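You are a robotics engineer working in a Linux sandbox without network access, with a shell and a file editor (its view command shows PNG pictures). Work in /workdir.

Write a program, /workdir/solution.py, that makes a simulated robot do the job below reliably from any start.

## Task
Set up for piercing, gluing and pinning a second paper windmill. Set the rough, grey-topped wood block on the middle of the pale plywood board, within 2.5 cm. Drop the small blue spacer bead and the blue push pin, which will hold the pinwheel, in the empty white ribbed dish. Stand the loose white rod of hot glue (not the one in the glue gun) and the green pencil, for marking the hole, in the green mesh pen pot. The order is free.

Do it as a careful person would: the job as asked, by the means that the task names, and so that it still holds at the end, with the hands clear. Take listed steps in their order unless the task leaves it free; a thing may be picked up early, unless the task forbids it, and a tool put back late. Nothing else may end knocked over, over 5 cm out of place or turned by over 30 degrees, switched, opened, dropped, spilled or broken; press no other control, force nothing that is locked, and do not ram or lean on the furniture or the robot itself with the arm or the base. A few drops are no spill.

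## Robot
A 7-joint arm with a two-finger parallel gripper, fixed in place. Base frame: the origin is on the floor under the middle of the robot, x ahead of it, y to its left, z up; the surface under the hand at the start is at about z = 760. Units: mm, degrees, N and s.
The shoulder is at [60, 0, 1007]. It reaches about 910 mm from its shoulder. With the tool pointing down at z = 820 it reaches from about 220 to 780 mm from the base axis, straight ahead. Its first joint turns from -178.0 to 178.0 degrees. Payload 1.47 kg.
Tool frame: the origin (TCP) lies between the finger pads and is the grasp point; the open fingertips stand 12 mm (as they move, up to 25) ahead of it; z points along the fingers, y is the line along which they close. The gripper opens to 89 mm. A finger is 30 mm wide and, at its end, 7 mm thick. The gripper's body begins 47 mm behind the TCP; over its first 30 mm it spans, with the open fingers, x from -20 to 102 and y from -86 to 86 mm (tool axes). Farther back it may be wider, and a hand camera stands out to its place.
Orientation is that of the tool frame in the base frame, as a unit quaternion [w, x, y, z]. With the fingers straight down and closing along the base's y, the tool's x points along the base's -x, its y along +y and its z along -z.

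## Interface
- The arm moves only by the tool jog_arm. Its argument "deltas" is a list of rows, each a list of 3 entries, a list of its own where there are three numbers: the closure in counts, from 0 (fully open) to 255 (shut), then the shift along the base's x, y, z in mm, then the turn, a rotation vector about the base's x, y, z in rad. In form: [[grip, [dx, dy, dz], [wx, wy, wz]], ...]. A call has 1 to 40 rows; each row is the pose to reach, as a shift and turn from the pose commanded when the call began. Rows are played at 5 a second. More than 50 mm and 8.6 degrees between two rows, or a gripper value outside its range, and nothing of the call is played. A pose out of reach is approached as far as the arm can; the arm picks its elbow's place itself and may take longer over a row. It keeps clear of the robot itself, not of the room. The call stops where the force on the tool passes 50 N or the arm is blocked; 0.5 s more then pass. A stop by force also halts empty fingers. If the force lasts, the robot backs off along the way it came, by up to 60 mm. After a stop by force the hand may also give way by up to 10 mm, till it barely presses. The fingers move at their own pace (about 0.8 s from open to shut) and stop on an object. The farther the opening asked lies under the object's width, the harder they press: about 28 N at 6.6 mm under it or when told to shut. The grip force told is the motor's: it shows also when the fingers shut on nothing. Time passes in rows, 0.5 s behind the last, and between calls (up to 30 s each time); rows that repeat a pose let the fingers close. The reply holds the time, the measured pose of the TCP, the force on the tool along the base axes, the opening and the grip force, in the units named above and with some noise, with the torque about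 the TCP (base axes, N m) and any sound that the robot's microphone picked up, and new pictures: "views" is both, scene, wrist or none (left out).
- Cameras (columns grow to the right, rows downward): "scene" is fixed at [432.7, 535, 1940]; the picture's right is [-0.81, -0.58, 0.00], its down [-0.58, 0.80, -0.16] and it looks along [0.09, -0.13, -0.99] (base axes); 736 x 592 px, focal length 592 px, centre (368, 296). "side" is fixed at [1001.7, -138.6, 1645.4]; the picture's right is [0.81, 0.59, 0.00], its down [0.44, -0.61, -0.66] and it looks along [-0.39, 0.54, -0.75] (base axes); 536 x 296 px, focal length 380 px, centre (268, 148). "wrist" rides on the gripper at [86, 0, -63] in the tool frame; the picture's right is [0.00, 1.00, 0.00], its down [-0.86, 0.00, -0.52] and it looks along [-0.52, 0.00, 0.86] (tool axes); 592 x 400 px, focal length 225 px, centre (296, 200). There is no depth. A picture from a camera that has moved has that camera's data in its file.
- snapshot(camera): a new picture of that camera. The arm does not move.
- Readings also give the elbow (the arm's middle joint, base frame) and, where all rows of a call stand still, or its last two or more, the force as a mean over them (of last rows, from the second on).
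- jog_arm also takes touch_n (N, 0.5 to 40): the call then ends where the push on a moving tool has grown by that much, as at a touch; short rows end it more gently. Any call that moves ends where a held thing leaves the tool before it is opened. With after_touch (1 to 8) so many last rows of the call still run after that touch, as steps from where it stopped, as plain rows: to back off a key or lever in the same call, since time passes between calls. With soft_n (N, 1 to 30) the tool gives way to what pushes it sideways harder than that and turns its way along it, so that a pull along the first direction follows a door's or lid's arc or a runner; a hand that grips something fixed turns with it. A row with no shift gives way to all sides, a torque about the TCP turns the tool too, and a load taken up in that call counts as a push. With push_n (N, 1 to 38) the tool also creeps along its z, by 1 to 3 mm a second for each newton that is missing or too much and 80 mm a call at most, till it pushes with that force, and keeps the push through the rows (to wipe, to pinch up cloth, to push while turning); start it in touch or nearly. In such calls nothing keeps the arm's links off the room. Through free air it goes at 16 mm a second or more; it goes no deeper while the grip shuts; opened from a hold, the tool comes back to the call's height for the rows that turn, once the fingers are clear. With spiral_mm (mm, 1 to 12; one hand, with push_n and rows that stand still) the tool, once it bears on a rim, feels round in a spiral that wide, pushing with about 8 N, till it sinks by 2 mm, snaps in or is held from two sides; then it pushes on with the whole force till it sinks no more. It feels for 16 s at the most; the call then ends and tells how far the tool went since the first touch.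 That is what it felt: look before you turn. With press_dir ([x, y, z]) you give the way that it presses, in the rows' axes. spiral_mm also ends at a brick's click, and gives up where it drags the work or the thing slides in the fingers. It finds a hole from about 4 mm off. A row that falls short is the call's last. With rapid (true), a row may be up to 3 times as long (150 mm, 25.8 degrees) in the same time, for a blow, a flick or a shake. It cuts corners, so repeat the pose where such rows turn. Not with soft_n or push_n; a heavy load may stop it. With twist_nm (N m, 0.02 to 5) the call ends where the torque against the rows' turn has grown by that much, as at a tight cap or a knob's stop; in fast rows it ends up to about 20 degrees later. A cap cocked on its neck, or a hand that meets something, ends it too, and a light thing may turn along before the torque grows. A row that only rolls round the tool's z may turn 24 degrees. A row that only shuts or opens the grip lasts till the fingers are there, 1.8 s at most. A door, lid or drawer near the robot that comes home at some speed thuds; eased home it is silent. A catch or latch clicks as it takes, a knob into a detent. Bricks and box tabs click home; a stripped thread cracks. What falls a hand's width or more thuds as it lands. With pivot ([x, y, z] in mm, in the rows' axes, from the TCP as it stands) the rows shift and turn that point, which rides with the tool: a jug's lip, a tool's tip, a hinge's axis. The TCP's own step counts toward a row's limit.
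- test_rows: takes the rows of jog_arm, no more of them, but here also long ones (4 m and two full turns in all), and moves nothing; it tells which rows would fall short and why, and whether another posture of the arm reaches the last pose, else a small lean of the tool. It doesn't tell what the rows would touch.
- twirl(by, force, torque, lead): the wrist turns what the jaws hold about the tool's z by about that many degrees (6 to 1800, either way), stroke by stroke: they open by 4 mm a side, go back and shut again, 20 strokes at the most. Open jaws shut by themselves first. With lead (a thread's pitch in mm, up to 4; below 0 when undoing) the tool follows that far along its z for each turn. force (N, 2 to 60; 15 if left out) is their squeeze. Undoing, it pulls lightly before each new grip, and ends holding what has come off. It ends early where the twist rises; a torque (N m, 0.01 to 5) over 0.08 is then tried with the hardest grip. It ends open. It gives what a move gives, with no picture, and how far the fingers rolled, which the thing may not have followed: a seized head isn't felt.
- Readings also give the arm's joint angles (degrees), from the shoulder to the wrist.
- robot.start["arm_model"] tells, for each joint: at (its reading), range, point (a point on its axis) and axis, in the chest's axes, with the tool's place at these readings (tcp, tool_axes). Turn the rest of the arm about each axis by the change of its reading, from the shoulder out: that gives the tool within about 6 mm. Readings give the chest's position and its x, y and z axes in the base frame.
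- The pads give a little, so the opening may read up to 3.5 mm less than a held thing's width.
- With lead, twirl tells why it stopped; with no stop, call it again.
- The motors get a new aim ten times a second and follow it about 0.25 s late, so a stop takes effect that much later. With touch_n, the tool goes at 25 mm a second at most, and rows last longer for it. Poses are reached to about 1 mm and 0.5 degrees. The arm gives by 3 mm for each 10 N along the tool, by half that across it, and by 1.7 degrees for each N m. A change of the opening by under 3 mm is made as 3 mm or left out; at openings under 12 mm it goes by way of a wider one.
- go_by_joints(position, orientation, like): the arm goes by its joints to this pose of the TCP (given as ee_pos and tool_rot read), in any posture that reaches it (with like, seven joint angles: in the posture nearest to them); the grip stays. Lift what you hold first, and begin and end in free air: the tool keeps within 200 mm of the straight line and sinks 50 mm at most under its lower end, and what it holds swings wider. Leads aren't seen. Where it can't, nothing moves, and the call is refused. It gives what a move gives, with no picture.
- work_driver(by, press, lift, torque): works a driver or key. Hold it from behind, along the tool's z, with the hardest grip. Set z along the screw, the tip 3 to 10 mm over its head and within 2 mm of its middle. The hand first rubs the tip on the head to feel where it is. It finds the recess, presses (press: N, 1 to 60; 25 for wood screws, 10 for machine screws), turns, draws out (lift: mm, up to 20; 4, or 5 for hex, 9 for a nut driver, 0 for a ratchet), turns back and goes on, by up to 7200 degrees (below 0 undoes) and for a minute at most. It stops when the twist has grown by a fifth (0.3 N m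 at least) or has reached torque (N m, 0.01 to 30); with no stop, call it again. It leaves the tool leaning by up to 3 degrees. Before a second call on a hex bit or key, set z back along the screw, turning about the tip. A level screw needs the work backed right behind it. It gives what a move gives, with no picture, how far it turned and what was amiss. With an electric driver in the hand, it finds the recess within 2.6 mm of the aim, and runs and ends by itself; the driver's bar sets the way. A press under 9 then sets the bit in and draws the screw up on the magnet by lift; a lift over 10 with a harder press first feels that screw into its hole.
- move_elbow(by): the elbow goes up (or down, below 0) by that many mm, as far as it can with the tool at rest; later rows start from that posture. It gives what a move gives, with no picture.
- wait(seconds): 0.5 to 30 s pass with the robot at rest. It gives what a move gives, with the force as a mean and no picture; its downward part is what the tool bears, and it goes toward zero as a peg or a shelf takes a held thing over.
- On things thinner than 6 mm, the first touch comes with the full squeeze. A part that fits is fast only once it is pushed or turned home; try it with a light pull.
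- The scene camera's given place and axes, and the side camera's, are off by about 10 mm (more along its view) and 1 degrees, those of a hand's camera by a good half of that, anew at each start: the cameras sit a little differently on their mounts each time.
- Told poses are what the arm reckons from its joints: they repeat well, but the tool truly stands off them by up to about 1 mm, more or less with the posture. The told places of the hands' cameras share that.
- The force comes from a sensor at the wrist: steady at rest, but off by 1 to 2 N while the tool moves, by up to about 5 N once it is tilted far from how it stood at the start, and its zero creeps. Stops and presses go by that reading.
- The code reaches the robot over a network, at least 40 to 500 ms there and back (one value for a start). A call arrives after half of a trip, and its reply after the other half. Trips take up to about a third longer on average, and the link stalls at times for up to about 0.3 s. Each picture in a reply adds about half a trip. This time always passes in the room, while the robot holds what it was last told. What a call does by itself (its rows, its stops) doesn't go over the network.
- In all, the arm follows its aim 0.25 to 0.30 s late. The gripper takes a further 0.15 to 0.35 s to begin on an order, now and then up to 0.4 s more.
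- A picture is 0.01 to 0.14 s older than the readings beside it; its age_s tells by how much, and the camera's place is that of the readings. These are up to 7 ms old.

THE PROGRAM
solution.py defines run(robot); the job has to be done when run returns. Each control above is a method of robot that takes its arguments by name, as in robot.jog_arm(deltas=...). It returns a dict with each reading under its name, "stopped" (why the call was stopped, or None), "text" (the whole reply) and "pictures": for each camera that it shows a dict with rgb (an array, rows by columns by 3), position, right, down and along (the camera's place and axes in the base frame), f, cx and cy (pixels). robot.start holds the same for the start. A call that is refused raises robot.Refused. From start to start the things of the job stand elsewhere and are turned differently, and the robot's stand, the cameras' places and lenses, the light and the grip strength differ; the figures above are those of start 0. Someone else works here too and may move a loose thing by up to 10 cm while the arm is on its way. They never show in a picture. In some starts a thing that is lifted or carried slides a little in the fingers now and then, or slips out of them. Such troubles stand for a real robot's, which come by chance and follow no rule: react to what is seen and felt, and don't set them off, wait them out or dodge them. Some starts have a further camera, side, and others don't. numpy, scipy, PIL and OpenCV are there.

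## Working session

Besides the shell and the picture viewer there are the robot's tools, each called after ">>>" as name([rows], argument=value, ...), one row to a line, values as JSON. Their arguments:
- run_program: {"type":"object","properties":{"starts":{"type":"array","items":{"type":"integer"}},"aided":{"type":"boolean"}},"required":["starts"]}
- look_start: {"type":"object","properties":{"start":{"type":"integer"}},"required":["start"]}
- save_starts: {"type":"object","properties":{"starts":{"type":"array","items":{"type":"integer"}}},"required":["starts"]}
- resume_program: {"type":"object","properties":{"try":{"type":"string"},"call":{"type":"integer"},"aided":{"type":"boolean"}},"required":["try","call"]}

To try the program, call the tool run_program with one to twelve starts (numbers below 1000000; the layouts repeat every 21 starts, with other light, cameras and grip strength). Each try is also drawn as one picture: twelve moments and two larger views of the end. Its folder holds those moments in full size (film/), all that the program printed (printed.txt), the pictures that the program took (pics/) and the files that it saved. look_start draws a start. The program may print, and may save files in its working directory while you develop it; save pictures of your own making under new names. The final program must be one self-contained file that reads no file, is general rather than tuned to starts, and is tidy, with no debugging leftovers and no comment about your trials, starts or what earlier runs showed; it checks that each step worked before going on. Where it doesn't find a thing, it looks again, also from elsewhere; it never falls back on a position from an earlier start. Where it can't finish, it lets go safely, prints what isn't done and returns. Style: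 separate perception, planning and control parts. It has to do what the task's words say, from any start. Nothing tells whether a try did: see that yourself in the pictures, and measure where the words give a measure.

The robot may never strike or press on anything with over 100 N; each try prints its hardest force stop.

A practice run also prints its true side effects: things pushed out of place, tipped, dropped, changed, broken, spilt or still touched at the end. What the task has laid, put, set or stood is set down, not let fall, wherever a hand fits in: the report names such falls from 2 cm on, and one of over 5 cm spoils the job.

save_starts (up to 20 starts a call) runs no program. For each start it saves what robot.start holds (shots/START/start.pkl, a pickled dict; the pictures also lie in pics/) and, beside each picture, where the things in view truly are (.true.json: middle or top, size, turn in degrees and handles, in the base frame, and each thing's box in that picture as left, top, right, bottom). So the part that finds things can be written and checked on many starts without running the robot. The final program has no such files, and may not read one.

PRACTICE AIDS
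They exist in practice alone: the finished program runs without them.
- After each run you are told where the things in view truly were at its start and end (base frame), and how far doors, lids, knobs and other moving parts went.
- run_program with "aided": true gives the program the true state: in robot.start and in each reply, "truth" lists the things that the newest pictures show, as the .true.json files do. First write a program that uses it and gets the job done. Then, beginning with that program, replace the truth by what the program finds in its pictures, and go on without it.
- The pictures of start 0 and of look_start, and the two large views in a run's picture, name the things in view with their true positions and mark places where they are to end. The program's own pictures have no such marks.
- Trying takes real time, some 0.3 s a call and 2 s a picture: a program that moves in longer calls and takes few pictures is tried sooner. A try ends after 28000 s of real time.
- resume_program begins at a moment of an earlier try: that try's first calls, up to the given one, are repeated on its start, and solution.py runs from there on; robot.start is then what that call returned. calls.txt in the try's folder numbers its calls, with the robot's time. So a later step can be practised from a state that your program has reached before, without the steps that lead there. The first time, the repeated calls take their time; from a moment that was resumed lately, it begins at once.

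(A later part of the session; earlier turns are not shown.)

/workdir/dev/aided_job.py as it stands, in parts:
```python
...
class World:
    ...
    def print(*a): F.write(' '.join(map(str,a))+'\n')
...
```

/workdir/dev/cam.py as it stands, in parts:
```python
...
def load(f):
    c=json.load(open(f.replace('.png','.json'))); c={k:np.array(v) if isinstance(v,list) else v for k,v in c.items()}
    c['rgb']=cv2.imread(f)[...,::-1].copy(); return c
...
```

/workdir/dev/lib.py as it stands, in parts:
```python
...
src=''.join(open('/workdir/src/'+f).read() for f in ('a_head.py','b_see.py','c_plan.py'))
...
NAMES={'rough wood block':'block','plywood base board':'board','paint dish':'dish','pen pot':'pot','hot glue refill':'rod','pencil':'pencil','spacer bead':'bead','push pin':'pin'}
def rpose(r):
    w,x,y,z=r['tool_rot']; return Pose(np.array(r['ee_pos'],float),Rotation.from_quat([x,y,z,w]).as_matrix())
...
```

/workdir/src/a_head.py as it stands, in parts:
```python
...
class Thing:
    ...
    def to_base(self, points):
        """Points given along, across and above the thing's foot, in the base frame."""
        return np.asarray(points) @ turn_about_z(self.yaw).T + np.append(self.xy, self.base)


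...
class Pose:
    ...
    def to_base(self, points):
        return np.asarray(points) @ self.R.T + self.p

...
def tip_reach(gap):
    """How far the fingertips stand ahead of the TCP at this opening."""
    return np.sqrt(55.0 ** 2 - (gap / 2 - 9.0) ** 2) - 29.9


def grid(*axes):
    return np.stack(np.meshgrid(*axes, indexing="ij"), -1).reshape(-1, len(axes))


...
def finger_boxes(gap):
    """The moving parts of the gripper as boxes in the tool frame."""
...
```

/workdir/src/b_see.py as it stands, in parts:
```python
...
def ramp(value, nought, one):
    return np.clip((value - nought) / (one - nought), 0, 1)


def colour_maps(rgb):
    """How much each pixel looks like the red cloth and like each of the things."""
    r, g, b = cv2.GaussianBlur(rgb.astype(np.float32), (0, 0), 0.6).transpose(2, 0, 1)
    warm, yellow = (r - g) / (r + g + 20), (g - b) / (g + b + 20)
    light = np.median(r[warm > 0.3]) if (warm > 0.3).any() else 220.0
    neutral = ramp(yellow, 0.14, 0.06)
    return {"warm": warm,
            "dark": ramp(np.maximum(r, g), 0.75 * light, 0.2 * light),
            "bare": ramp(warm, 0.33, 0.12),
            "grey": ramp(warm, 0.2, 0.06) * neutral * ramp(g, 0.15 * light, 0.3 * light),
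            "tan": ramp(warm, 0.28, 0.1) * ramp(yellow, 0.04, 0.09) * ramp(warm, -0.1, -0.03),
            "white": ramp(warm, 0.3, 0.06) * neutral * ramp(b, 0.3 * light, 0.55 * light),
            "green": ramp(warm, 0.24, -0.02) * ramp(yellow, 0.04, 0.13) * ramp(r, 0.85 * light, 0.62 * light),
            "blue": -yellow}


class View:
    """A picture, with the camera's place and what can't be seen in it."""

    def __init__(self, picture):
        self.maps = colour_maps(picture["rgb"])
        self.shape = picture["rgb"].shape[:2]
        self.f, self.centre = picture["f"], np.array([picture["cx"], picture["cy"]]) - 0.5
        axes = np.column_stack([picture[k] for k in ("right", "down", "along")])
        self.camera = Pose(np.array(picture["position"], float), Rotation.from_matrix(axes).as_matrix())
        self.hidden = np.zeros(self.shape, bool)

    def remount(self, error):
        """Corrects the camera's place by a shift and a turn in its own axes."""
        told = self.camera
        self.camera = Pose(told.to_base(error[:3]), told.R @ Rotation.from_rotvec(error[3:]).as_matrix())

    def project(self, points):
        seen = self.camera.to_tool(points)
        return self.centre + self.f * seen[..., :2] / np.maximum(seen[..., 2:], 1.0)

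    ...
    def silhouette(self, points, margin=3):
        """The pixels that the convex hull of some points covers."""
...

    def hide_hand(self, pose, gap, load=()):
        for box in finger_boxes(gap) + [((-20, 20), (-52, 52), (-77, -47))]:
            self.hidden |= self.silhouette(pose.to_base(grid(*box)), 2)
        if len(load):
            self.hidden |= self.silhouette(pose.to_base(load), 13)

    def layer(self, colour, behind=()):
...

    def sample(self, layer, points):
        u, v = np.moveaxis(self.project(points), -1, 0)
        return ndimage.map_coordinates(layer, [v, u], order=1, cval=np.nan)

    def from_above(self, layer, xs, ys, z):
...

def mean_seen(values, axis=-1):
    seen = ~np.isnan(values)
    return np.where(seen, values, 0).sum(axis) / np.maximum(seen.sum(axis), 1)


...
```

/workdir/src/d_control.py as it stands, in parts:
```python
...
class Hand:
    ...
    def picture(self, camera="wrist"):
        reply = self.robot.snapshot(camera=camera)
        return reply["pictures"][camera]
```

```bash
cd /workdir; cat src/d_control.py dev/aided_job.py; cat dev/lib.py dev/fing.py dev/truecal.py dev/showlog.py
```

```text
# ======================================================================================
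# Control
# ======================================================================================

class Hand:
    """Moves the tool and keeps track of what it was told and what it feels."""

    def __init__(self, robot):
        self.robot = robot
        self.reading = robot.start
        self.aim = self.pose
        self.closure = 0
        self.holding = None  # the opening at which the fingers closed on a thing

    @property
    def pose(self):
        w, x, y, z = self.reading["tool_rot"]
        return Pose(np.array(self.reading["ee_pos"], float), Rotation.from_quat([x, y, z, w]).as_matrix(),
                    np.radians(self.reading["joint angles"]))

    @property
    def gap(self):
        return self.reading["finger_gap"]

    def note(self, reading, goal):
        """Takes a reply in; tells whether the tool got to its goal."""
        self.reading = reading
        pose = self.pose
        arrived = (not reading["stopped"] and np.linalg.norm(pose.p - goal.p) < 3.0
                   and np.linalg.norm(turn_between(pose.R, goal.R)) < 0.03)
        self.aim = goal if arrived else pose
        return arrived

    def check_load(self):
        if self.holding is None:
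            return
        if self.reading["stopped"]:
            self.note(self.robot.wait(seconds=0.5), self.aim)
        if self.gap < 0.4 * self.holding:
            self.holding = None
            raise Trouble("it slipped out of the fingers")

    def jog(self, goal, step, **options):
        """A straight move in rows of that length; tells whether it got there."""
        shift, turn = goal.p - self.aim.p, turn_between(self.aim.R, goal.R)
        count = int(np.clip(np.ceil(max(np.linalg.norm(shift) / step, np.linalg.norm(turn) / 0.12)), 1, 40))
        rows = [[self.closure, (shift * s).tolist(), (turn * s).tolist()]
                for s in np.arange(1, count + 1) / count]
        arrived = self.note(self.robot.jog_arm(deltas=rows, **options), goal)
        self.check_load()
        return arrived

    def line(self, goal, step=25.0):
        if not self.jog(goal, step) and np.linalg.norm(self.pose.p - goal.p) > 6.0:
            raise Trouble("the arm did not get there")

    def feel(self, goal, step, force=3.0):
        """Moves toward the goal until something is touched; tells whether it was."""
        self.jog(goal, step, touch_n=force)
        return np.linalg.norm(self.aim.p - goal.p) > 0.3

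    def hop(self, goal):
        """A short move by the joints, which also sets the arm's posture."""
        x, y, z, w = Rotation.from_matrix(goal.R).as_quat()
        try:
            reading = self.robot.go_by_joints(position=goal.p.tolist(), orientation=[w, x, y, z],
                                              like=np.degrees(goal.q).tolist())
        except self.robot.Refused:
            return self.line(goal)
        arrived = self.note(reading, goal)
        self.check_load()
        if not arrived and np.linalg.norm(self.pose.p - goal.p) > 8.0:
            raise Trouble("the arm was stopped on its way")

    def set_gap(self, gap):
        closure = int(round(255 * (1 - np.clip(gap / FULL_GAP, 0, 1))))
        self.holding = None
        if closure != self.closure:
            self.closure = closure
            self.note(self.robot.jog_arm(deltas=[[closure, [0, 0, 0], [0, 0, 0]]] * 2), self.aim)

    def grip(self, width):
        """Shuts the fingers on something of about that width."""
        self.set_gap(0.0)
        if not max(width - 6.0, 2.0) < self.gap < width + 12.0:
            raise Trouble(f"the fingers closed to {self.gap:.1f} mm, not on {width:.0f} mm")
        self.holding = self.gap

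    def picture(self, camera="wrist"):
        reply = self.robot.snapshot(camera=camera)
        return reply["pictures"][camera]


import pickle,time
CAMERA_PLACE=np.array([86.,0,-63])
NAMES={'rough wood block':'block','plywood base board':'board','paint dish':'dish','pen pot':'pot','hot glue refill':'rod','pencil':'pencil','spacer bead':'bead','push pin':'pin'}
class NoClutter:
    def distance(self,p): return np.full(len(p),999.)
class World:
    def __init__(s): s.things={}; s.standing={}; s.clutter=NoClutter()
def run(robot):
    F=open('dbg.txt','w',buffering=1)
    def print(*a): F.write(' '.join(map(str,a))+'\n')
    hand=Hand(robot); arm=Arm(robot.start); world=World(); pl=Planner(arm,world); log=[]; last={}
    def look(tag,cam='wrist'):
        r=robot.snapshot(camera=cam)
        log.append(dict(tag=tag,cam=cam,pic=r['pictures'][cam],reading={k:v for k,v in hand.reading.items() if k not in('pictures','truth')},truth=r['truth']))
        for t in r['truth']:
            n=NAMES.get(t['name'])
            if not n or (n=='pin' and t['centre'][0]*.7+t['centre'][1]*.7*(1 if b0 else 0)>(900 if b0 else 600)): continue
            if n in last and np.linalg.norm(np.array(t['centre'])-last[n])>3 and not(n==cur[0] and (hand.holding or n in done)): print('   MOVED',n,last[n],t['centre'],'at',tag,hand.reading['clock'])
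            last[n]=t['centre']
            if n==cur[0] and hand.holding: print('   inhand',tag,np.round(hand.pose.to_tool(t['centre']),1),t['tilt'],t['yaw'],hand.gap)
            if n in done or (n==cur[0] and hand.holding): continue
            yaw=np.radians(t['yaw']+(90 if n in('rod','pin') else 0))
            world.things[n]=Thing(n,np.array(t['centre'][:2]),yaw)
        return {NAMES.get(t['name']):{k:t.get(k) for k in('centre','yaw','tilt','foot_top_z')} for t in r['truth'][::-1]}
    def travel(goal,load=(),ignore=()):
        t0=time.time(); path=pl.route(hand.pose,goal,hand.gap,load,ignore); t1=time.time(); c=hand.reading['clock']
        for p in path: hand.hop(p)
        print('   travel',len(path),'zmax',round(max(p.p[2] for p in path)),np.round(np.degrees(goal.q)),np.round(np.degrees(hand.pose.q)),'plan %.1f real %.1f sim %.1f'%(t1-t0,time.time()-t1,hand.reading['clock']-c))
    done=[]; cur=[None]
    b0=np.radians(45) if [t for t in robot.start['truth'] if t['name']=='rough wood block'][0]['yaw']!=-90 else 0
    look('start'); look('start','scene')
    for k,b in enumerate((0.55,0,-0.55)):
        travel(pl.outlook(arm.shoulder[:2]+heading(b0+b)[:2]*520,400)); look('survey')
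        if k==1:
            for g in (44,0): hand.set_gap(g); look('fingers')
            hand.set_gap(89)
    for name in ('bead','pin','block','rod','pencil'):
      cur[0]=name
      for attempt in range(3):
        try:
            print('==',name,attempt,hand.reading['clock'])
            g=None
            for k in range(3):
                t0=time.time(); th=world.things[name]; g=pl.grasp(name,g.pose if g else None)
                if g is None: raise Trouble('no grasp')
                print('   grasp',np.round(g.pose.p),'az',round(np.degrees(np.arctan2(g.pose.R[1,0],g.pose.R[0,0]))),'tilt',round(np.degrees(g.tilt)),'gap',g.gap,'cost %.1f'%g.cost,'t %.1f'%(time.time()-t0))
                travel(g.hover); hand.set_gap(g.gap); look('hover '+name)
                if np.linalg.norm(world.things[name].xy-th.xy)<2: break
            th=world.things[name]; hand.line(g.pose.shifted((g.hover.p-g.pose.p)*(0.4 if name=='block' else 0.15))); look('near '+name)
            if np.linalg.norm(world.things[name].xy-th.xy)>3: raise Trouble('moved')
            if name=='block': hand.feel(g.pose,5)
            else:
                hand.line(g.pose.shifted(UP*4),5); t=hand.feel(g.pose.shifted(-UP*2),1); print('   touch',t,np.round(hand.pose.p-g.pose.p,1),hand.reading['ft_force'])
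                hand.line(Pose(hand.aim.p+UP*0.4,g.pose.R))
            hand.grip(SIZE[name][1]); print('   gap',hand.gap,hand.reading['grasp_force'],hand.reading['ft_force'],'expect',np.round(g.pose.to_tool(world.things[name].middle),1)); 
            hand.line(hand.aim.shifted(UP*35),10); look('lifted '+name)
            del world.things[name]
            r=None
            for k in range(3):
                goal=world.things[GOAL[name]]
                rs=pl.releases(name,g,r.pose if r else None)
                if not rs: raise Trouble('no release')
                r=rs[0]; print('   release',np.round(r.pose.p),'az',round(np.degrees(np.arctan2(r.pose.R[1,0],r.pose.R[0,0]))),'tilt',round(np.degrees(r.tilt)),'cost %.1f'%r.cost,'clear %.1f'%Room(world).clearance(r.sweep(),hand_points(r.gap)))
                travel(r.hover,g.load,[name]); look('over '+name); look('over '+name,'scene')
                if np.linalg.norm(world.things[GOAL[name]].xy-goal.xy)<2: break
            hand.feel(r.pose.shifted(UP*8),5); 
            t=hand.feel(r.pose.shifted(-UP*(0 if name in TRINKETS else 4)),1,2.); print('   touch',t,np.round(hand.pose.p-r.pose.p,1),hand.reading['ft_force']); T=look('down '+name); print('   down',T.get(name))
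            hand.set_gap(r.gap); done.append(name); 
            hand.line(hand.aim.shifted(-r.pose.R[:,2]*45),10); hand.line(hand.aim.shifted(UP*(70 if name=='pencil' else 30)))
            if name=='pencil': world.standing[name]=(r.pose.to_base(g.load[0]),r.pose.to_base(g.load[-1]))
            if name=='rod': world.standing[name]=(r.pose.to_base(g.load[0]),r.pose.to_base(g.load[-1]))
            if name=='block': world.things[name]=Thing(name,goal.xy,np.arctan2(r.pose.R[1,0],r.pose.R[0,0]),goal.top)
            travel(pl.outlook(goal.xy,{'pot':330,'dish':230,'board':260}[goal.name])); T=look('check '+name); print('   end',T.get(name),T.get(goal.name,{}).get('centre'))
            break
        except Trouble as e:
            print('   TROUBLE',e,hand.reading['stopped'],hand.gap,hand.pose.p,hand.reading['clock'])
            hand.set_gap(max(hand.gap,20)+8); hand.jog(hand.aim.shifted(UP*80),20)
            travel(pl.outlook(hand.pose.p[:2],400)); T=look('lost '+name); look('lost '+name,'scene'); print('   now',T.get(name))
            if name not in world.things: break
        except Exception as e:
            import traceback; print(traceback.format_exc()); break
    cur[0]=None
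    for b in (-0.4,0.4):
        travel(pl.outlook(arm.shoulder[:2]+heading(b0+b)[:2]*520,400)); look('final')
    pickle.dump(log,open('log.pkl','wb'))
import pickle,glob,sys,time,types
src=''.join(open('/workdir/src/'+f).read() for f in ('a_head.py','b_see.py','c_plan.py'))
exec(compile(src,'all','exec'))
NAMES={'rough wood block':'block','plywood base board':'board','paint dish':'dish','pen pot':'pot','hot glue refill':'rod','pencil':'pencil','spacer bead':'bead','push pin':'pin'}
def rpose(r):
    w,x,y,z=r['tool_rot']; return Pose(np.array(r['ee_pos'],float),Rotation.from_quat([x,y,z,w]).as_matrix())
def truths(e):
    T={}
    for t in e['truth']:
        n=NAMES.get(t['name'])
        if not n or np.hypot(t['centre'][0]-60,t['centre'][1])>900: continue
        base=t['foot_top_z'][0]; flat=t['foot_top_z'][1]-base<SIZE[n][2]+6
        if flat and base<771: T[n]=Thing(n,np.array(t['centre'][:2]),np.radians(t['yaw']+(90 if n in('rod','pin') else 0)),760. if base<763 else base)
    return T
def mkview(e,err=None):
    v=View(e['pic'])
    if err is not None: v.remount(err)
    if e['cam']=='wrist': v.hide_hand(rpose(e['reading']),e['reading']['finger_gap'])
    return v
from lib import *
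from mont import mont
C=pickle.load(open('dev/cal.pkl','rb'))
def edges(gap,P):
    g,t=gap/2,tip_reach(gap)
    hx,th,dt,px,pt,rx,rth,rz=P
    E=[((hx,g+2.8,t+dt),(hx,g+th-0.8,t+dt)),   # plate tip
       ((hx,g+th,t+dt-2),(hx,g+th,t-16)),      # plate back
       ((px-3,g,t+pt),(-px+3,g,t+pt)),         # pad tip
       ((-px,g,t-4),(-px,g,t-34)),             # pad far edge
       ((rx,g+th+2,t+rz),(rx,g+rth-0.8,t+rz)), # rib step
       ((rx,g+rth,t+rz-2),(rx,g+rth,t-34))]
    return np.array(E)
P0=[16,7.5,0,15,-1,6,14,-18]
if __name__=='__main__':
    ims=[]
    for d in ('runs/007_start2','runs/007_start8'):
        L=pickle.load(open(d+'/log.pkl','rb'))
        for e in [e for e in L if e['tag']=='survey'][1:2]+[e for e in L if e['tag']=='fingers']:
            v=mkview(e,C[d]); pose=rpose(e['reading']); gap=e['reading']['finger_gap']
            E=v.project(pose.to_base(edges(gap,P0)))
            x0=int(E[0,0,0])-45; y0=int(E[0,0,1])-12
            i=e['pic']['rgb'][y0:y0+125,x0:x0+105,::-1]; i=(255*(i/255.)**0.6).astype(np.uint8); i=cv2.resize(i,None,fx=5,fy=5,interpolation=cv2.INTER_CUBIC)
            for a,b in E: cv2.line(i,tuple(((a-[x0,y0]+.5)*5).astype(int).tolist()),tuple(((b-[x0,y0]+.5)*5).astype(int).tolist()),(0,255,0),1)
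            ims.append(i)
    cv2.imwrite('view/a.png',mont(ims,3,0.9))
# camera error of each logged run from the true places of bead, rod, board
from lib import *
import os
C=pickle.load(open('dev/cal.pkl','rb')) if os.path.exists('dev/cal.pkl') else {}
for d in sys.argv[1:]:
    L=[e for e in pickle.load(open(d+'/log.pkl','rb')) if e['cam']=='wrist' and e['tag'].split()[0] in('start','survey','hover','near','check','final')]
    err=np.zeros(6)
    for it in range(2):
        obs=[]
        for e in L:
            v=mkview(e,err); T=truths(e); raw=View(e['pic']); tall=[T[n] for n in('pot','dish','block') if n in T]
            for n in('rod','board'):
                if n not in T or (n=='board' and 'block' in T and T['block'].base>765): continue
                f=fit_outline(v,v.layer(COLOUR[n],tall),T[n],0.99)
                if f.score>0.5: obs.append((raw,T[n].middle,v.project(f.middle),n))
            if 'bead' in T and T['bead'].base<763:
                for s in blue_spots(v,760.):
                    if np.linalg.norm(s.xy-T['bead'].xy)<15: obs.append((raw,T['bead'].middle,v.project(np.append(s.xy,764.)),'bead'))
        def res(x):
            out=[]
            for raw,P,u,n in obs:
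                c=raw.camera; raw.remount(x); out.append((raw.project(P)-u)/(0.3+0.6*225/np.linalg.norm(P-c.p))); raw.camera=c
            return np.r_[np.concatenate(out),x[:3]/6,x[3:]/0.012]
        r=least_squares(res,err,loss='soft_l1',x_scale=[1,1,1,.003,.003,.003]); err=r.x
    C[d]=err; print(d,len(obs),np.round(err[:3],1),np.round(np.degrees(err[3:]),2),'rms',np.round(np.std(r.fun),2))
pickle.dump(C,open('dev/cal.pkl','wb'))
import pickle,sys,re,cv2,numpy as np
sys.path.insert(0,'dev'); from mont import mont
L=pickle.load(open(sys.argv[1]+'/log.pkl','rb')); ims=[]
for k,e in enumerate(L):
    if re.search(sys.argv[2],f"#{k} {e['tag']} {e['cam']}"):
        i=e['pic']['rgb'][...,::-1].copy(); cv2.putText(i,f"{k} {e['tag']}",(3,18),0,0.7,(0,255,255),2); ims.append(i)
cv2.imwrite('view/a.png',mont(ims,int(sys.argv[3]),float(sys.argv[4])))
```

```bash
cd /workdir; cat dev/mont.py; python3 -c "
import pickle,numpy as np
C=pickle.load(open('dev/cal.pkl','rb'))
for k,v in C.items(): print(k,np.round(v[:3],1),np.round(np.degrees(v[3:]),2))
"; sed -i 's/^P0=.*/P0=[14.5,7.0,-1,14.5,-1,7,13.5,-11]/' dev/fing.py; python3 dev/fing.py
```

```text
import sys,cv2,numpy as np
def mont(ims,cols,scale=1.0):
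    h=max(i.shape[0] for i in ims); w=max(i.shape[1] for i in ims)
    rows=(len(ims)+cols-1)//cols
    M=np.zeros((rows*h,cols*w,3),np.uint8)
    for k,i in enumerate(ims):
        M[k//cols*h:k//cols*h+i.shape[0],k%cols*w:k%cols*w+i.shape[1]]=i
    if scale!=1: M=cv2.resize(M,None,fx=scale,fy=scale,interpolation=cv2.INTER_AREA if scale<1 else cv2.INTER_CUBIC)
    return M
if __name__=='__main__':
    out,cols,sc=sys.argv[1],int(sys.argv[2]),float(sys.argv[3])
    ims=[]
    for f in sys.argv[4:]:
        i=cv2.imread(f); cv2.putText(i,f[-28:],(3,12),0,0.4,(0,255,255),1); ims.append(i)
    cv2.imwrite(out,mont(ims,cols,sc))
runs/005_start0 [-0.   0.7 -4.5] [-0.24 -0.28  0.07]
runs/007_start13 [ 1.2 -3.2  9.5] [ 0.23  0.6  -0.21]
runs/007_start16 [-2.8  0.5  6.5] [-0.37 -0.36  0.25]
runs/007_start2 [0.9 3.9 2.4] [-0.11 -0.29 -0.36]
runs/007_start3 [ 2.6  2.2 -2.9] [-0.15  0.27 -0.58]
runs/007_start5 [-3.6 -0.7  2.9] [-0.54 -0.13 -0.37]
runs/007_start6 [-2.1 -6.3  8.5] [ 0.43 -0.43  0.4 ]
runs/007_start8 [3.  1.9 9.6] [0.1  0.14 0.26]
runs/007_start9 [ 0.4 -1.8 -2.3] [ 0.28 -0.02  0.28]
```

View /workdir/view/a.png

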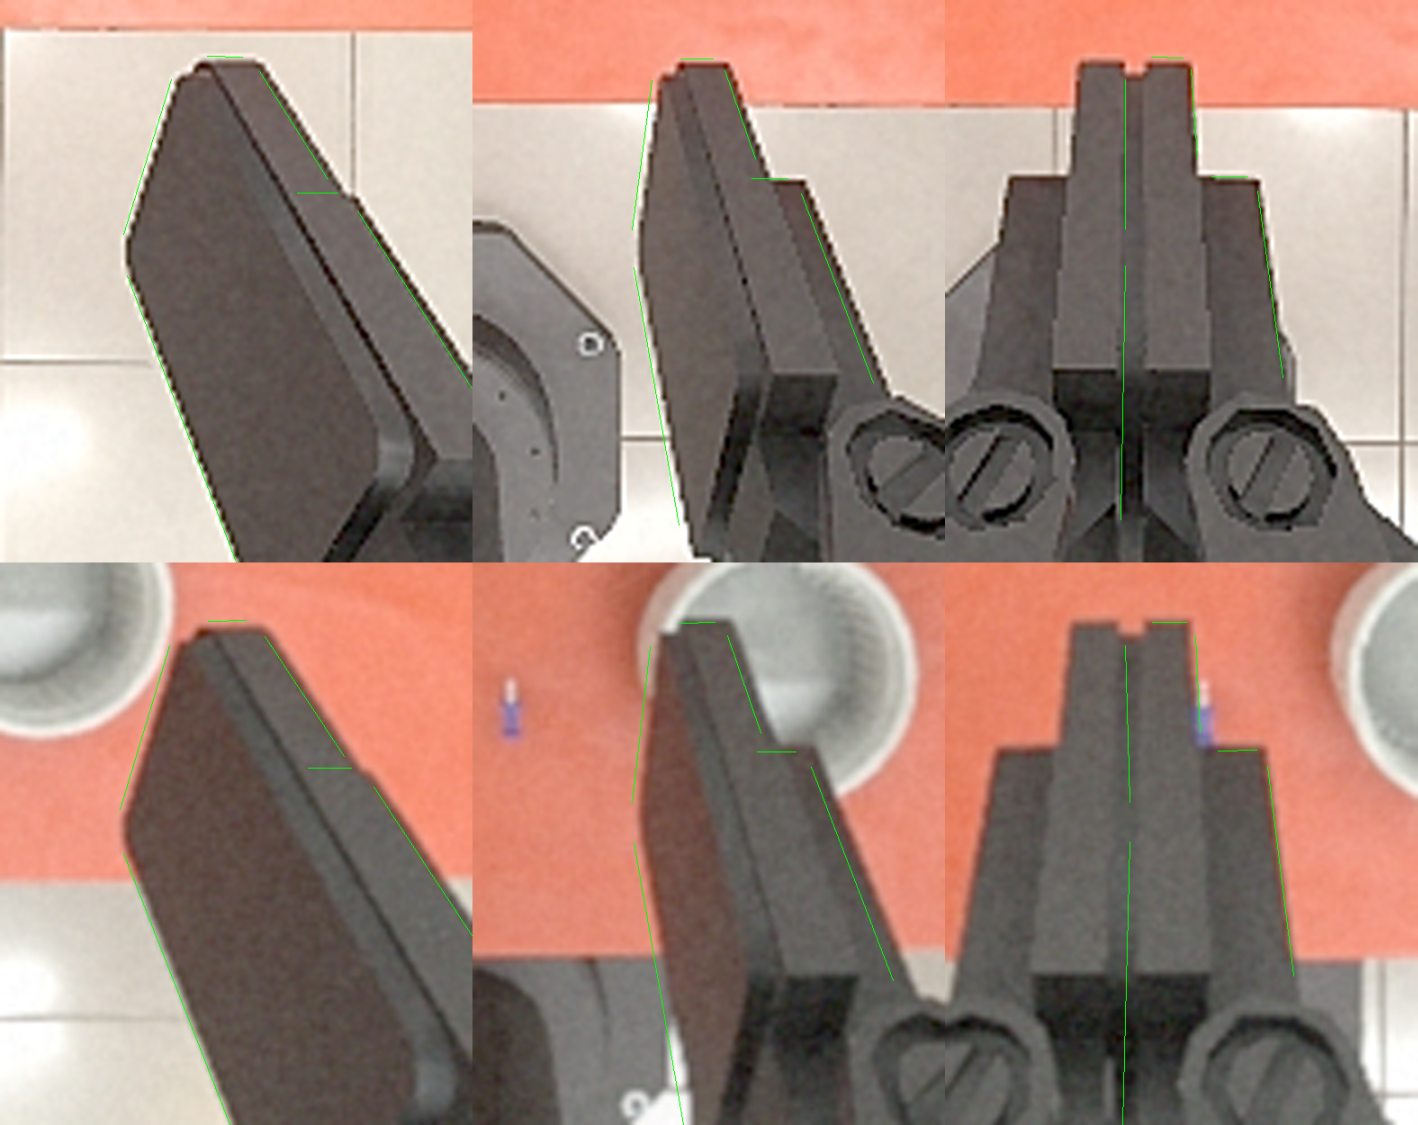

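```bash
cd /workdir; cat > dev/fing2.py <<'EOF'
from lib import *
C=pickle.load(open('dev/cal.pkl','rb'))
def finger_edges(gap,P):
    g,t=gap/2,tip_reach(gap)
    hx,th,dt,px,pt,rx,rth,rz,g0,dz0,px2=P
    if gap<10: g+=g0; t+=dz0
    E=[((hx,g+3,t+dt),(hx,g+th-1,t+dt),(0,0,1)),
       ((hx,g+th,t-3),(hx,g+th,t-13),(0,1,0)),
       ((rx,g+rth,t+rz-2),(rx,g+rth,t-30),(0,1,0))]
    if gap<10: E+=[((rx,g+th+2,t+rz),(rx,g+rth-1,t+rz),(0,0,1))]
    else: E+=[((px-3,g,t+pt),(-px+3,g,t+pt),(0,0,1)),((-px2,g,t-4),(-px2,g,t-30),(0,-1,0))]
    E=np.array(E,float); E=np.concatenate([E,E*[1,-1,1]])
    s=np.linspace(0,1,6)[None,:,None]
    pts=(E[:,None,0]*(1-s)+E[:,None,1]*s).reshape(-1,3)
    return pts,np.repeat(E[:,1]-E[:,0],6,0),np.repeat(E[:,2],6,0)
def normals(v,pose,pts,along,out):
    u=v.project(pose.to_base(pts)); d=v.project(pose.to_base(pts+0.1*along))-u; o=v.project(pose.to_base(pts+out))-u
    n=d[:,::-1]*[1,-1]/np.linalg.norm(d,axis=1,keepdims=True)
    return u,n*np.sign((n*o).sum(1,keepdims=True))
def snap(v,u,n,reach):
    offs=np.arange(-reach-1,reach+1.01,0.25)
    at=u[:,None]+n[:,None]*offs[None,:,None]
    prof=ndimage.map_coordinates(v.light,[at[...,1],at[...,0]],order=1)
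    rise=prof[:,8:]-prof[:,:-8]
    w=np.maximum(rise-0.6*rise.max(1,keepdims=True),0)
    off=(w*offs[4:-4]).sum(1)/(w.sum(1)+1e-9)
    return u+n*off[:,None],ramp(rise.max(1),12,45)
D={}
for d in C:
    L=pickle.load(open(d+'/log.pkl','rb')); D[d]=[]
    for e in [e for e in L if e['tag']=='survey'][1:2]+[e for e in L if e['tag']=='fingers'][1:]:
        v=View(e['pic']); v.light=cv2.GaussianBlur(e['pic']['rgb'].max(2).astype(np.float32),(0,0),0.6); v.told=v.camera
        D[d].append((v,rpose(e['reading']),e['reading']['finger_gap']))
print({d:[x[2] for x in D[d]] for d in D})
def setcam(v,x): v.camera=v.told; v.remount(x)
def match(d,x,P,reach):
    out=[]
    for v,pose,gap in D[d]:
        setcam(v,x); u,n=normals(v,pose,*finger_edges(gap,P)); out.append((n,)+snap(v,u,n,reach))
    return out
def resid(d,x,P,M):
    r=[]
    for (v,pose,gap),(n,hit,w) in zip(D[d],M):
        setcam(v,x); r.append(((v.project(pose.to_base(finger_edges(gap,P)[0]))-hit)*n).sum(1)*w)
    return np.concatenate(r)
P=np.array([14.5,7.0,-1,14.5,-1,7,13.5,-11,0,0,14.5]); P0=P.copy(); K=list(C); X=np.array([C[d] for d in K])
for it in range(3):
    M=[match(d,x,P,3) for d,x in zip(K,X)]
    def f(z):
        p,xs=z[:len(P)],z[len(P):].reshape(-1,6)
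        return np.concatenate([resid(d,x,p,m)/0.5 for d,x,m in zip(K,xs,M)]+[((xs-[C[d] for d in K])/[.5,.5,.8,.002,.002,.001]).ravel(),(p-P0)/2])
    r=least_squares(f,np.r_[P,X.ravel()],loss='soft_l1',x_scale='jac',max_nfev=8); P=r.x[:len(P)]; X=r.x[len(P):].reshape(-1,6)
    print(np.round(P,2),np.round(np.std(r.fun),2))
for d,x in zip(K,X):
    y=np.zeros(6); y[:3]=np.round(C[d][:3]/2)*2
    for reach in (4,3,2):
        M=match(d,y,P,reach)
        y=least_squares(lambda y:np.r_[resid(d,y,P,M)/0.6,y/[6,6,8,.007,.007,.007]],y,loss='soft_l1',x_scale=[1,1,1,.01,.01,.01]).x
    v,pose,_=D[d][0]; errs=[]
    for dist in (25,100,400):
        Q=pose.to_base([[0,0,dist]]) if dist<200 else v.told.to_base([[0,0,dist]])
        setcam(v,C[d]); u=v.project(Q); setcam(v,y)
        ray=v.camera.to_base(np.c_[(u-v.centre)/v.f,1])[0]-v.camera.p; ray/=np.linalg.norm(ray); w=Q[0]-v.camera.p
        errs.append(np.linalg.norm(w-ray*(w@ray)))
    print(d,np.round(y[:3]-C[d][:3],1),np.round(np.degrees(y[3:]-C[d][3:]),2),'rms px',np.round(np.std(resid(d,y,P,M)),2),'err',np.round(errs,1))
EOF
python3 dev/fing2.py
```

```text
{'runs/005_start0': [88.8, 0.0], 'runs/007_start13': [88.7, 0.0], 'runs/007_start16': [88.8, 0.0], 'runs/007_start2': [88.7, 0.0], 'runs/007_start3': [88.8, 0.0], 'runs/007_start5': [88.9, 0.0], 'runs/007_start6': [88.8, 0.0], 'runs/007_start8': [88.8, 0.0], 'runs/007_start9': [88.8, 0.0]}
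[ 14.64   6.9   -1.19  14.51  -0.86   7.25  13.57 -10.85  -0.55   0.07
  15.07] 0.99
[ 15.06   6.83  -1.62  14.41  -0.64   6.93  13.88 -10.45  -0.86   0.05
  15.23] 0.65
[ 15.13   7.12  -1.46  14.38  -0.86   6.94  14.21 -10.31  -1.12   0.11
  14.77] 0.63
runs/005_start0 [ 0.  -0.1  1.7] [-0.09  0.03 -0.01] rms px 0.15 err [0.3 0.3 0.6]
runs/007_start13 [-1.8  0.5 -1. ] [ 0.12  0.64 -0.34] rms px 0.27 err [0.6 0.1 2.6]
runs/007_start16 [-0.2 -0.8 -0.6] [-0.2   0.26 -0.32] rms px 0.16 err [0.6 0.6 1.6]
runs/007_start2 [-1.3 -0.5 -1.1] [ 0.15  0.13 -0.08] rms px 0.19 err [1.1 1.4 1.6]
runs/007_start3 [1.4 0.2 0. ] [ 0.37 -0.25  0.13] rms px 0.25 err [1.1 1.2 2.4]
runs/007_start5 [-1.4  1.6  1. ] [ 0.47  0.31 -0.24] rms px 0.12 err [0.8 0.6 1.9]
runs/007_start6 [-1.4  0.6 -0.7] [ 0.3   0.46 -0.15] rms px 0.12 err [0.5 0.3 2.2]
runs/007_start8 [-1.  -1.5  0.4] [-0.75  0.2  -0.18] rms px 0.34 err [0.6 1.  3.7]
runs/007_start9 [0.1 1.7 1.3] [ 0.35 -0.08 -0.16] rms px 0.23 err [0.5 0.6 0.9]
```

```bash
cd /workdir; cat > /tmp/t1.py <<'EOF'
import sys; sys.path.insert(0,'dev')
from lib import *
import json
for s in range(21):
    st=pickle.load(open(f'shots/{s}/start.pkl','rb'))
    T={}
    for f in glob.glob(f'shots/{s}/pics/*.true.json'):
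        j=json.load(open(f)); j=j if isinstance(j,list) else j.get('things',j)
        for t in j:
            n=NAMES.get(t['name'])
            if n and np.hypot(t['centre'][0]-60,t['centre'][1])<900: T[n]=np.array(t['centre'][:2])
    b=lambda xy: np.degrees(np.arctan2(xy[1],xy[0]-60))
    v=View(st['pictures']['scene']); 
    A=np.radians(np.arange(-180,180,3)); R=np.arange(450,850,20)
    P=np.array([[[60+r*np.cos(a),r*np.sin(a),760] for r in R] for a in A])
    c=np.nan_to_num(v.sample(v.maps['warm'],P))>0.25
    ok=np.degrees(A[c.mean(1)>0.1])
    print(s,np.round(st['ee_pos']),round(b(st['ee_pos'])),'things',round(min(b(x) for x in T.values())),round(max(b(x) for x in T.values())),'r',round(min(np.hypot(x[0]-60,x[1]) for x in T.values())),round(max(np.hypot(x[0]-60,x[1]) for x in T.values())),'cloth',ok.min().round(),ok.max().round(),len(T))
EOF
python3 /tmp/t1.py; python3 dev/showlog.py runs/007_start6 'survey|start' 3 0.75
```

```text
0 [ 431.  309. 1159.] 40 things 13 68 r 504 720 cloth -12.0 93.0 7
1 [  93.  494. 1149.] 86 things 8 80 r 581 699 cloth -9.0 102.0 7
2 [ 163.  318. 1108.] 72 things 5 83 r 605 783 cloth -9.0 99.0 6
3 [ 360.  290. 1178.] 44 things 18 79 r 464 780 cloth -12.0 102.0 6
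4 [ 362.  329. 1092.] 47 things 8 94 r 447 676 cloth -18.0 108.0 7
5 [ 347.  406. 1111.] 55 things 12 80 r 483 819 cloth -15.0 90.0 8
6 [ 387.   57. 1122.] 10 things 2 82 r 410 702 cloth -18.0 105.0 7
7 [ 155.  483. 1100.] 79 things 14 93 r 462 705 cloth -9.0 96.0 6
8 [ 377.  105. 1173.] 18 things -35 56 r 462 700 cloth -54.0 63.0 6
9 [ 293.  374. 1163.] 58 things 23 60 r 467 757 cloth -12.0 96.0 7
10 [ 323.  285. 1142.] 47 things 3 81 r 503 749 cloth -12.0 102.0 7
11 [  22.  475. 1114.] 95 things 11 85 r 600 813 cloth -9.0 96.0 6
12 [ 139.  442. 1178.] 80 things 3 70 r 441 659 cloth -18.0 108.0 6
13 [  94.  506. 1091.] 86 things 10 63 r 424 682 cloth -18.0 108.0 6
14 [ 381.  374. 1117.] 49 things 9 81 r 417 621 cloth -21.0 108.0 7
15 [ 342.  410. 1134.] 55 things 6 91 r 409 656 cloth -18.0 108.0 7
16 [ 343.  149. 1160.] 28 things 4 91 r 462 703 cloth -15.0 102.0 7
17 [ 114.  390. 1086.] 82 things 4 77 r 496 682 cloth -3.0 102.0 8
18 [ 199.  321. 1097.] 67 things 12 83 r 496 740 cloth -12.0 105.0 6
19 [ 412.  238. 1132.] 34 things 5 68 r 511 732 cloth -9.0 90.0 7
20 [ 389.   47. 1096.] 8 things 13 73 r 424 656 cloth -18.0 108.0 7
```

View /workdir/view/a.png

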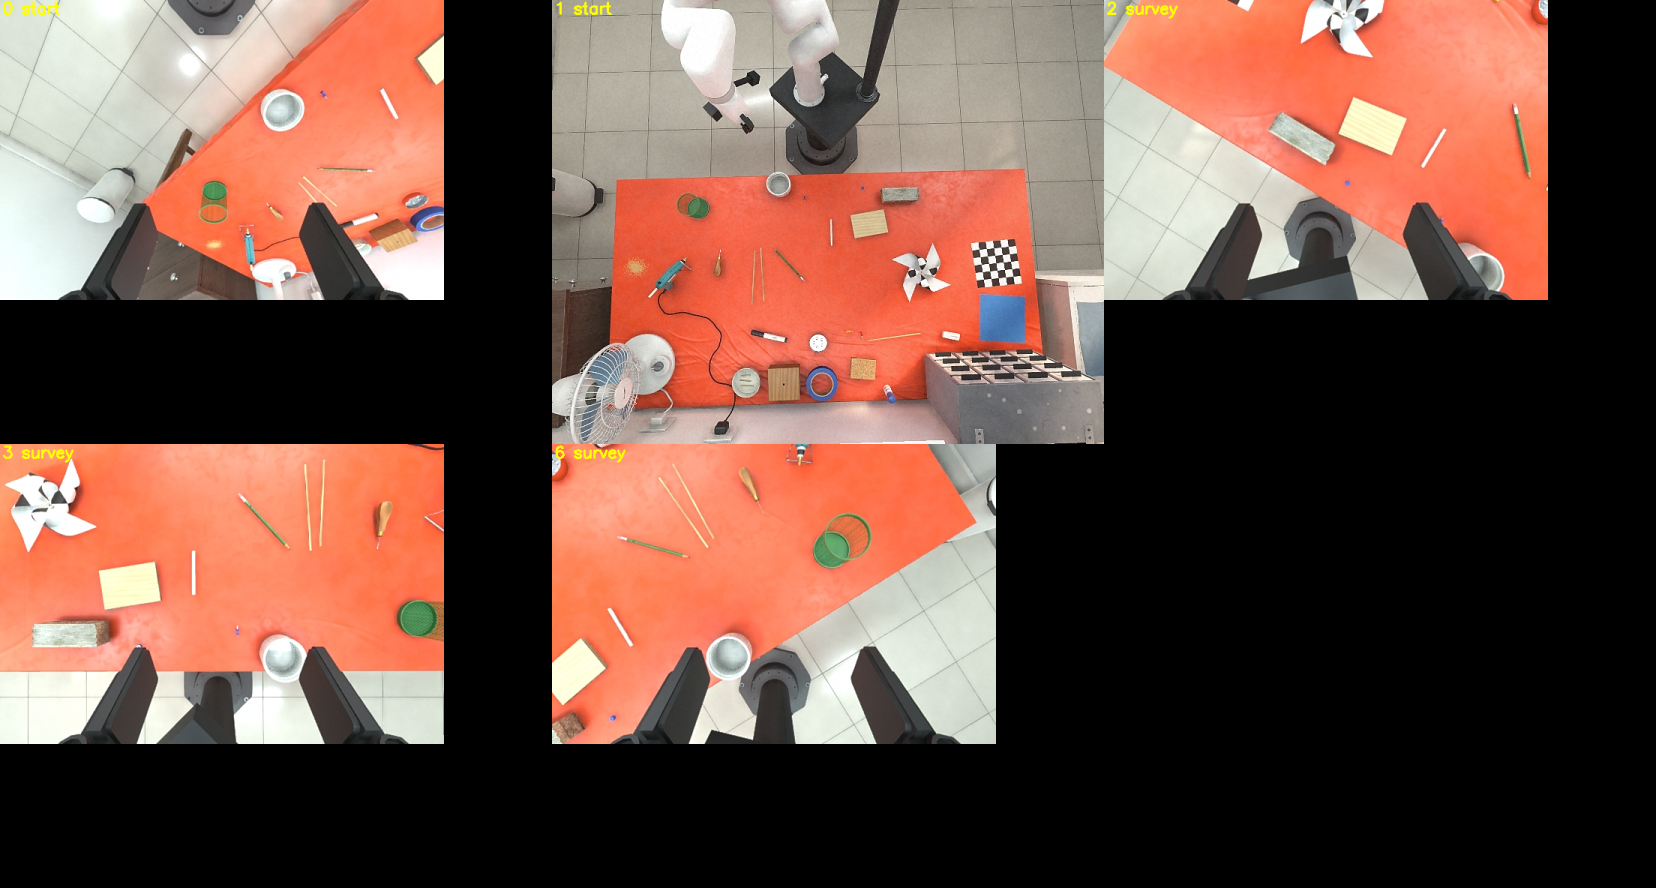

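```bash
cd /workdir; python3 - <<'EOF'
s=open('src/b_see.py').read()
s=s.replace('''    return {"warm": warm,
            "dark": ramp(np.maximum(r, g), 0.75 * light, 0.2 * light),
''','''    return {"bright": np.maximum(r, g),
''')
s=s.replace('''        self.camera = Pose(np.array(picture["position"], float), Rotation.from_matrix(axes).as_matrix())
        self.hidden = np.zeros(self.shape, bool)

    def remount(self, error):
        """Corrects the camera's place by a shift and a turn in its own axes."""
        told = self.camera
        self.camera = Pose(told.to_base(error[:3]), told.R @ Rotation.from_rotvec(error[3:]).as_matrix())
''','''        self.told = Pose(np.array(picture["position"], float), Rotation.from_matrix(axes).as_matrix())
        self.camera, self.tool, self.gap = self.told, tool, gap
        self.hidden = np.zeros(self.shape, bool)

    def remount(self, error):
        """Corrects the camera's told place by a shift and a turn in its own axes."""
        self.camera = Pose(self.told.to_base(error[:3]), self.told.R @ Rotation.from_rotvec(error[3:]).as_matrix())
''')
s=s.replace("def __init__(self, picture):","def __init__(self, picture, tool=None, gap=None):")
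s=s.replace('''    def hide_hand(self, pose, gap, load=()):
        for box in finger_boxes(gap) + [((-20, 20), (-52, 52), (-77, -47))]:
            self.hidden |= self.silhouette(pose.to_base(grid(*box)), 2)
        if len(load):
            self.hidden |= self.silhouette(pose.to_base(load), 13)
''','''    def hide_hand(self, load=()):
        for box in finger_boxes(self.gap) + [((-20, 20), (-52, 52), (-77, -47))]:
            self.hidden |= self.silhouette(self.tool.to_base(grid(*box)), 2)
        if len(load):
            self.hidden |= self.silhouette(self.tool.to_base(load), 13)
''')
s=s.replace('''    def sample(self, layer, points):
        u, v = np.moveaxis(self.project(points), -1, 0)
        return ndimage.map_coordinates(layer, [v, u], order=1, cval=np.nan)
''','''    def sample(self, layer, points):
        return at_pixels(layer, self.project(points))
''')
s=s.replace('''class View:''','''def at_pixels(layer, pixels):
    return ndimage.map_coordinates(layer, [pixels[..., 1], pixels[..., 0]], order=1, cval=np.nan)


class View:''')
s=s.replace('''def mean_seen(''','''def finger_outline(view):
    """Points on the fingers' outline, and its outward normals in the picture."""
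    shut = view.gap < 10.0
    g, t = (-1.1 if shut else view.gap / 2), tip_reach(view.gap)
    edges = [((15, g + 3, t - 1.4), (15, g + 6, t - 1.4), (0, 0, 1)),  # from, to, outward
             ((15, g + 7.1, t - 3), (15, g + 7.1, t - 13), (0, 1, 0)),
             ((7, g + 14.2, t - 12), (7, g + 14.2, t - 30), (0, 1, 0))]
    if shut:
        edges += [((7, g + 9, t - 10.3), (7, g + 13, t - 10.3), (0, 0, 1))]
    else:
        edges += [((11, g, t - 0.9), (-11, g, t - 0.9), (0, 0, 1)),
                  ((-14.7, g, t - 4), (-14.7, g, t - 30), (0, -1, 0))]
    start, end, out = np.repeat(np.concatenate([edges, np.multiply(edges, (1, -1, 1))]), 6, 0).transpose(1, 0, 2)
    points = start + (end - start) * np.resize(np.linspace(0, 1, 6), len(start))[:, None]
    at, onward, outward = (view.project(view.tool.to_base(points + step)) for step in (0, (end - start) / 20, out))
    normals = (onward - at)[:, ::-1] * (1, -1) / np.linalg.norm(onward - at, axis=1, keepdims=True)
    return view.tool.to_base(points), normals * np.sign((normals * (outward - at)).sum(1, keepdims=True))


def nearest_edges(view, points, normals, reach):
    """Where the picture gets brighter along each normal, and how clearly."""
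    offsets = np.arange(-reach - 1, reach + 1.1, 0.25)
    at = view.project(points)
    profile = at_pixels(view.maps["bright"], at[:, None] + normals[:, None] * offsets[:, None])
    rise = np.nan_to_num(profile[:, 8:] - profile[:, :-8])
    weight = np.maximum(rise - 0.6 * rise.max(1, keepdims=True), 0) + 1e-9
    return at + normals * (weight @ offsets[4:-4] / weight.sum(1))[:, None], ramp(rise.max(1), 12, 45)


def mount_error(views):
    """How the hand camera sits off its told place, judged by where the fingers show."""
    outlines = [finger_outline(view) for view in views]
    shifts = grid(np.arange(-18, 19, 1.5), np.arange(-18, 19, 1.5), np.arange(-30, 31, 3.0))
    match = np.zeros(len(shifts))
    for view, (points, normals) in zip(views, outlines):
        at = view.project(points - (shifts @ view.told.R.T)[:, None])
        outside, inside = (at_pixels(view.maps["bright"], at + step * normals) for step in (2.5, -2.5))
        match += np.nan_to_num(ramp(outside - inside, 0, 60)).sum(1)
    error = np.append(shifts[np.argmax(match)], np.zeros(3))

    def misses(error, edges):
        rows = [error / (6, 6, 8, 0.007, 0.007, 0.007)]
        for view, (points, normals), (found, weight) in zip(views, outlines, edges):
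            view.remount(error)
            rows.append(((view.project(points) - found) * normals).sum(1) * weight / 0.6)
        return np.concatenate(rows)

    for reach in (4, 3, 2):
        for view in views:
            view.remount(error)
        edges = [nearest_edges(view, *outline, reach) for view, outline in zip(views, outlines)]
        error = least_squares(misses, error, loss="soft_l1", x_scale=[1, 1, 1, 0.01, 0.01, 0.01], args=[edges]).x
    return error


def mean_seen(''')
open('src/b_see.py','w').write(s)
s=open('dev/lib.py').read()
s=s[:s.index('def mkview')]+'''def rawview(e):
    return View(e['pic'],rpose(e['reading']),e['reading']['finger_gap'])
def mkview(e,err=None):
    v=rawview(e)
    if err is not None: v.remount(err)
    if e['cam']=='wrist': v.hide_hand()
    return v
def shot(s):
    import json
    st=pickle.load(open(f'/workdir/shots/{s}/start.pkl','rb')); out={}
    for cam in st['pictures']:
        j=json.load(open(glob.glob(f'/workdir/shots/{s}/pics/*{cam}.true.json')[0])); j=j if isinstance(j,list) else j.get('things',j)
        out[cam]=dict(tag='start',cam=cam,pic=st['pictures'][cam],reading=st,truth=j)
    return out
'''
open('dev/lib.py','w').write(s)
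EOF
cat > /tmp/t2.py <<'EOF'
import sys; sys.path.insert(0,'dev')
from lib import *
C=pickle.load(open('dev/cal.pkl','rb'))
for d in C:
    L=pickle.load(open(d+'/log.pkl','rb'))
    E=[e for e in L if e['cam']=='wrist' and (e['tag'] in('start','survey') or e['tag']=='fingers' and e['reading']['finger_gap']<5)]
    t=time.time(); x=mount_error([rawview(e) for e in E]); t=time.time()-t
    y=mount_error([rawview(E[0])])
    print(d,np.round(x[:3]-C[d][:3],1),np.round(np.degrees(x[3:]-C[d][3:]),2),'%.1fs'%t,'start only',np.round(y[:3]-C[d][:3],1))
EOF
python3 /tmp/t2.py
```

```text
runs/005_start0 [-1.1 -0.6  1.6] [-0.41  0.61 -0.26] 0.8s start only [ 1.4 -0.1  0.8]
runs/007_start13 [-2.4 -0.  -0.5] [-0.24  0.99 -0.49] 0.7s start only [-1.2 -1.5 -1.2]
runs/007_start16 [ 1.4 -2.  -0.6] [-0.85 -0.65  0.09] 0.7s start only [-1.6 -0.5 -0.6]
runs/007_start2 [-1.5 -1.3 -0.9] [-0.36  0.3  -0.03] 0.7s start only [-0.7 -1.9 -1.5]
runs/007_start3 [ 0.8 -0.8  0.3] [-0.14  0.11  0.16] 0.6s start only [ 2.7 -1.5 -0.1]
runs/007_start5 [-1.9  2.   0.9] [ 0.53  0.58 -0.33] 0.6s start only [0.  2.6 1.2]
runs/007_start6 [-1.1  0.8 -0.6] [ 0.31  0.29 -0.11] 0.7s start only [-0.6  0.8  0.3]
runs/007_start8 [-1.1 -1.   0.3] [-0.55  0.27 -0.08] 0.7s start only [0.6 1.4 0.6]
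runs/007_start9 [0.8 1.8 1.3] [ 0.35 -0.44 -0.05] 0.7s start only [-1.3  1.3  1.9]
```

```bash
cd /workdir; cat > /tmp/t2.py <<'EOF'
import sys; sys.path.insert(0,'dev')
from lib import *
C=pickle.load(open('dev/cal.pkl','rb'))
EE={d:[e for e in pickle.load(open(d+'/log.pkl','rb')) if e['cam']=='wrist' and (e['tag'] in('start','survey') or e['tag']=='fingers' and e['reading']['finger_gap']<5)] for d in C}
for pr in ('0.007, 0.007, 0.007','0.003, 0.003, 0.003','0.0015, 0.0015, 0.003','0.0005, 0.0005, 0.002'):
    exec(compile(src.replace('0.007, 0.007, 0.007',pr),'all','exec'),G:={})
    A=[]
    for d in C:
        y=G['mount_error']([rawview(e) for e in EE[d]]); v=rawview(EE[d][1]); errs=[]
        for Q in (v.tool.to_base([[0,0,25]]),v.tool.to_base([[20,0,110]]),v.told.to_base([[0,0,450]]),v.told.to_base([[250,0,450]]),v.told.to_base([[-250,-200,450]])):
            v.remount(C[d]); u=v.project(Q); v.remount(y)
            ray=v.camera.to_base(np.c_[(u-v.centre)/v.f,1])[0]-v.camera.p; ray/=np.linalg.norm(ray); w=Q[0]-v.camera.p
            errs.append(np.linalg.norm(w-ray*(w@ray)))
        A.append(errs)
    print(pr,np.round(np.mean(A,0),1),np.round(np.max(A,0),1))
EOF
python3 /tmp/t2.py
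```

```text
0.007, 0.007, 0.007 [0.7 0.8 3.4 4.  4. ] [1.1 1.3 5.8 7.  7.1]
0.003, 0.003, 0.003 [0.7 0.8 2.5 3.  2.9] [1.1 1.5 5.1 6.4 6.4]
0.0015, 0.0015, 0.003 [0.7 0.9 2.3 2.6 2.8] [1.2 1.8 4.4 5.4 5.7]
0.0005, 0.0005, 0.002 [0.8 1.1 2.3 2.5 2.7] [1.2 1.9 3.5 4.5 5. ]
```

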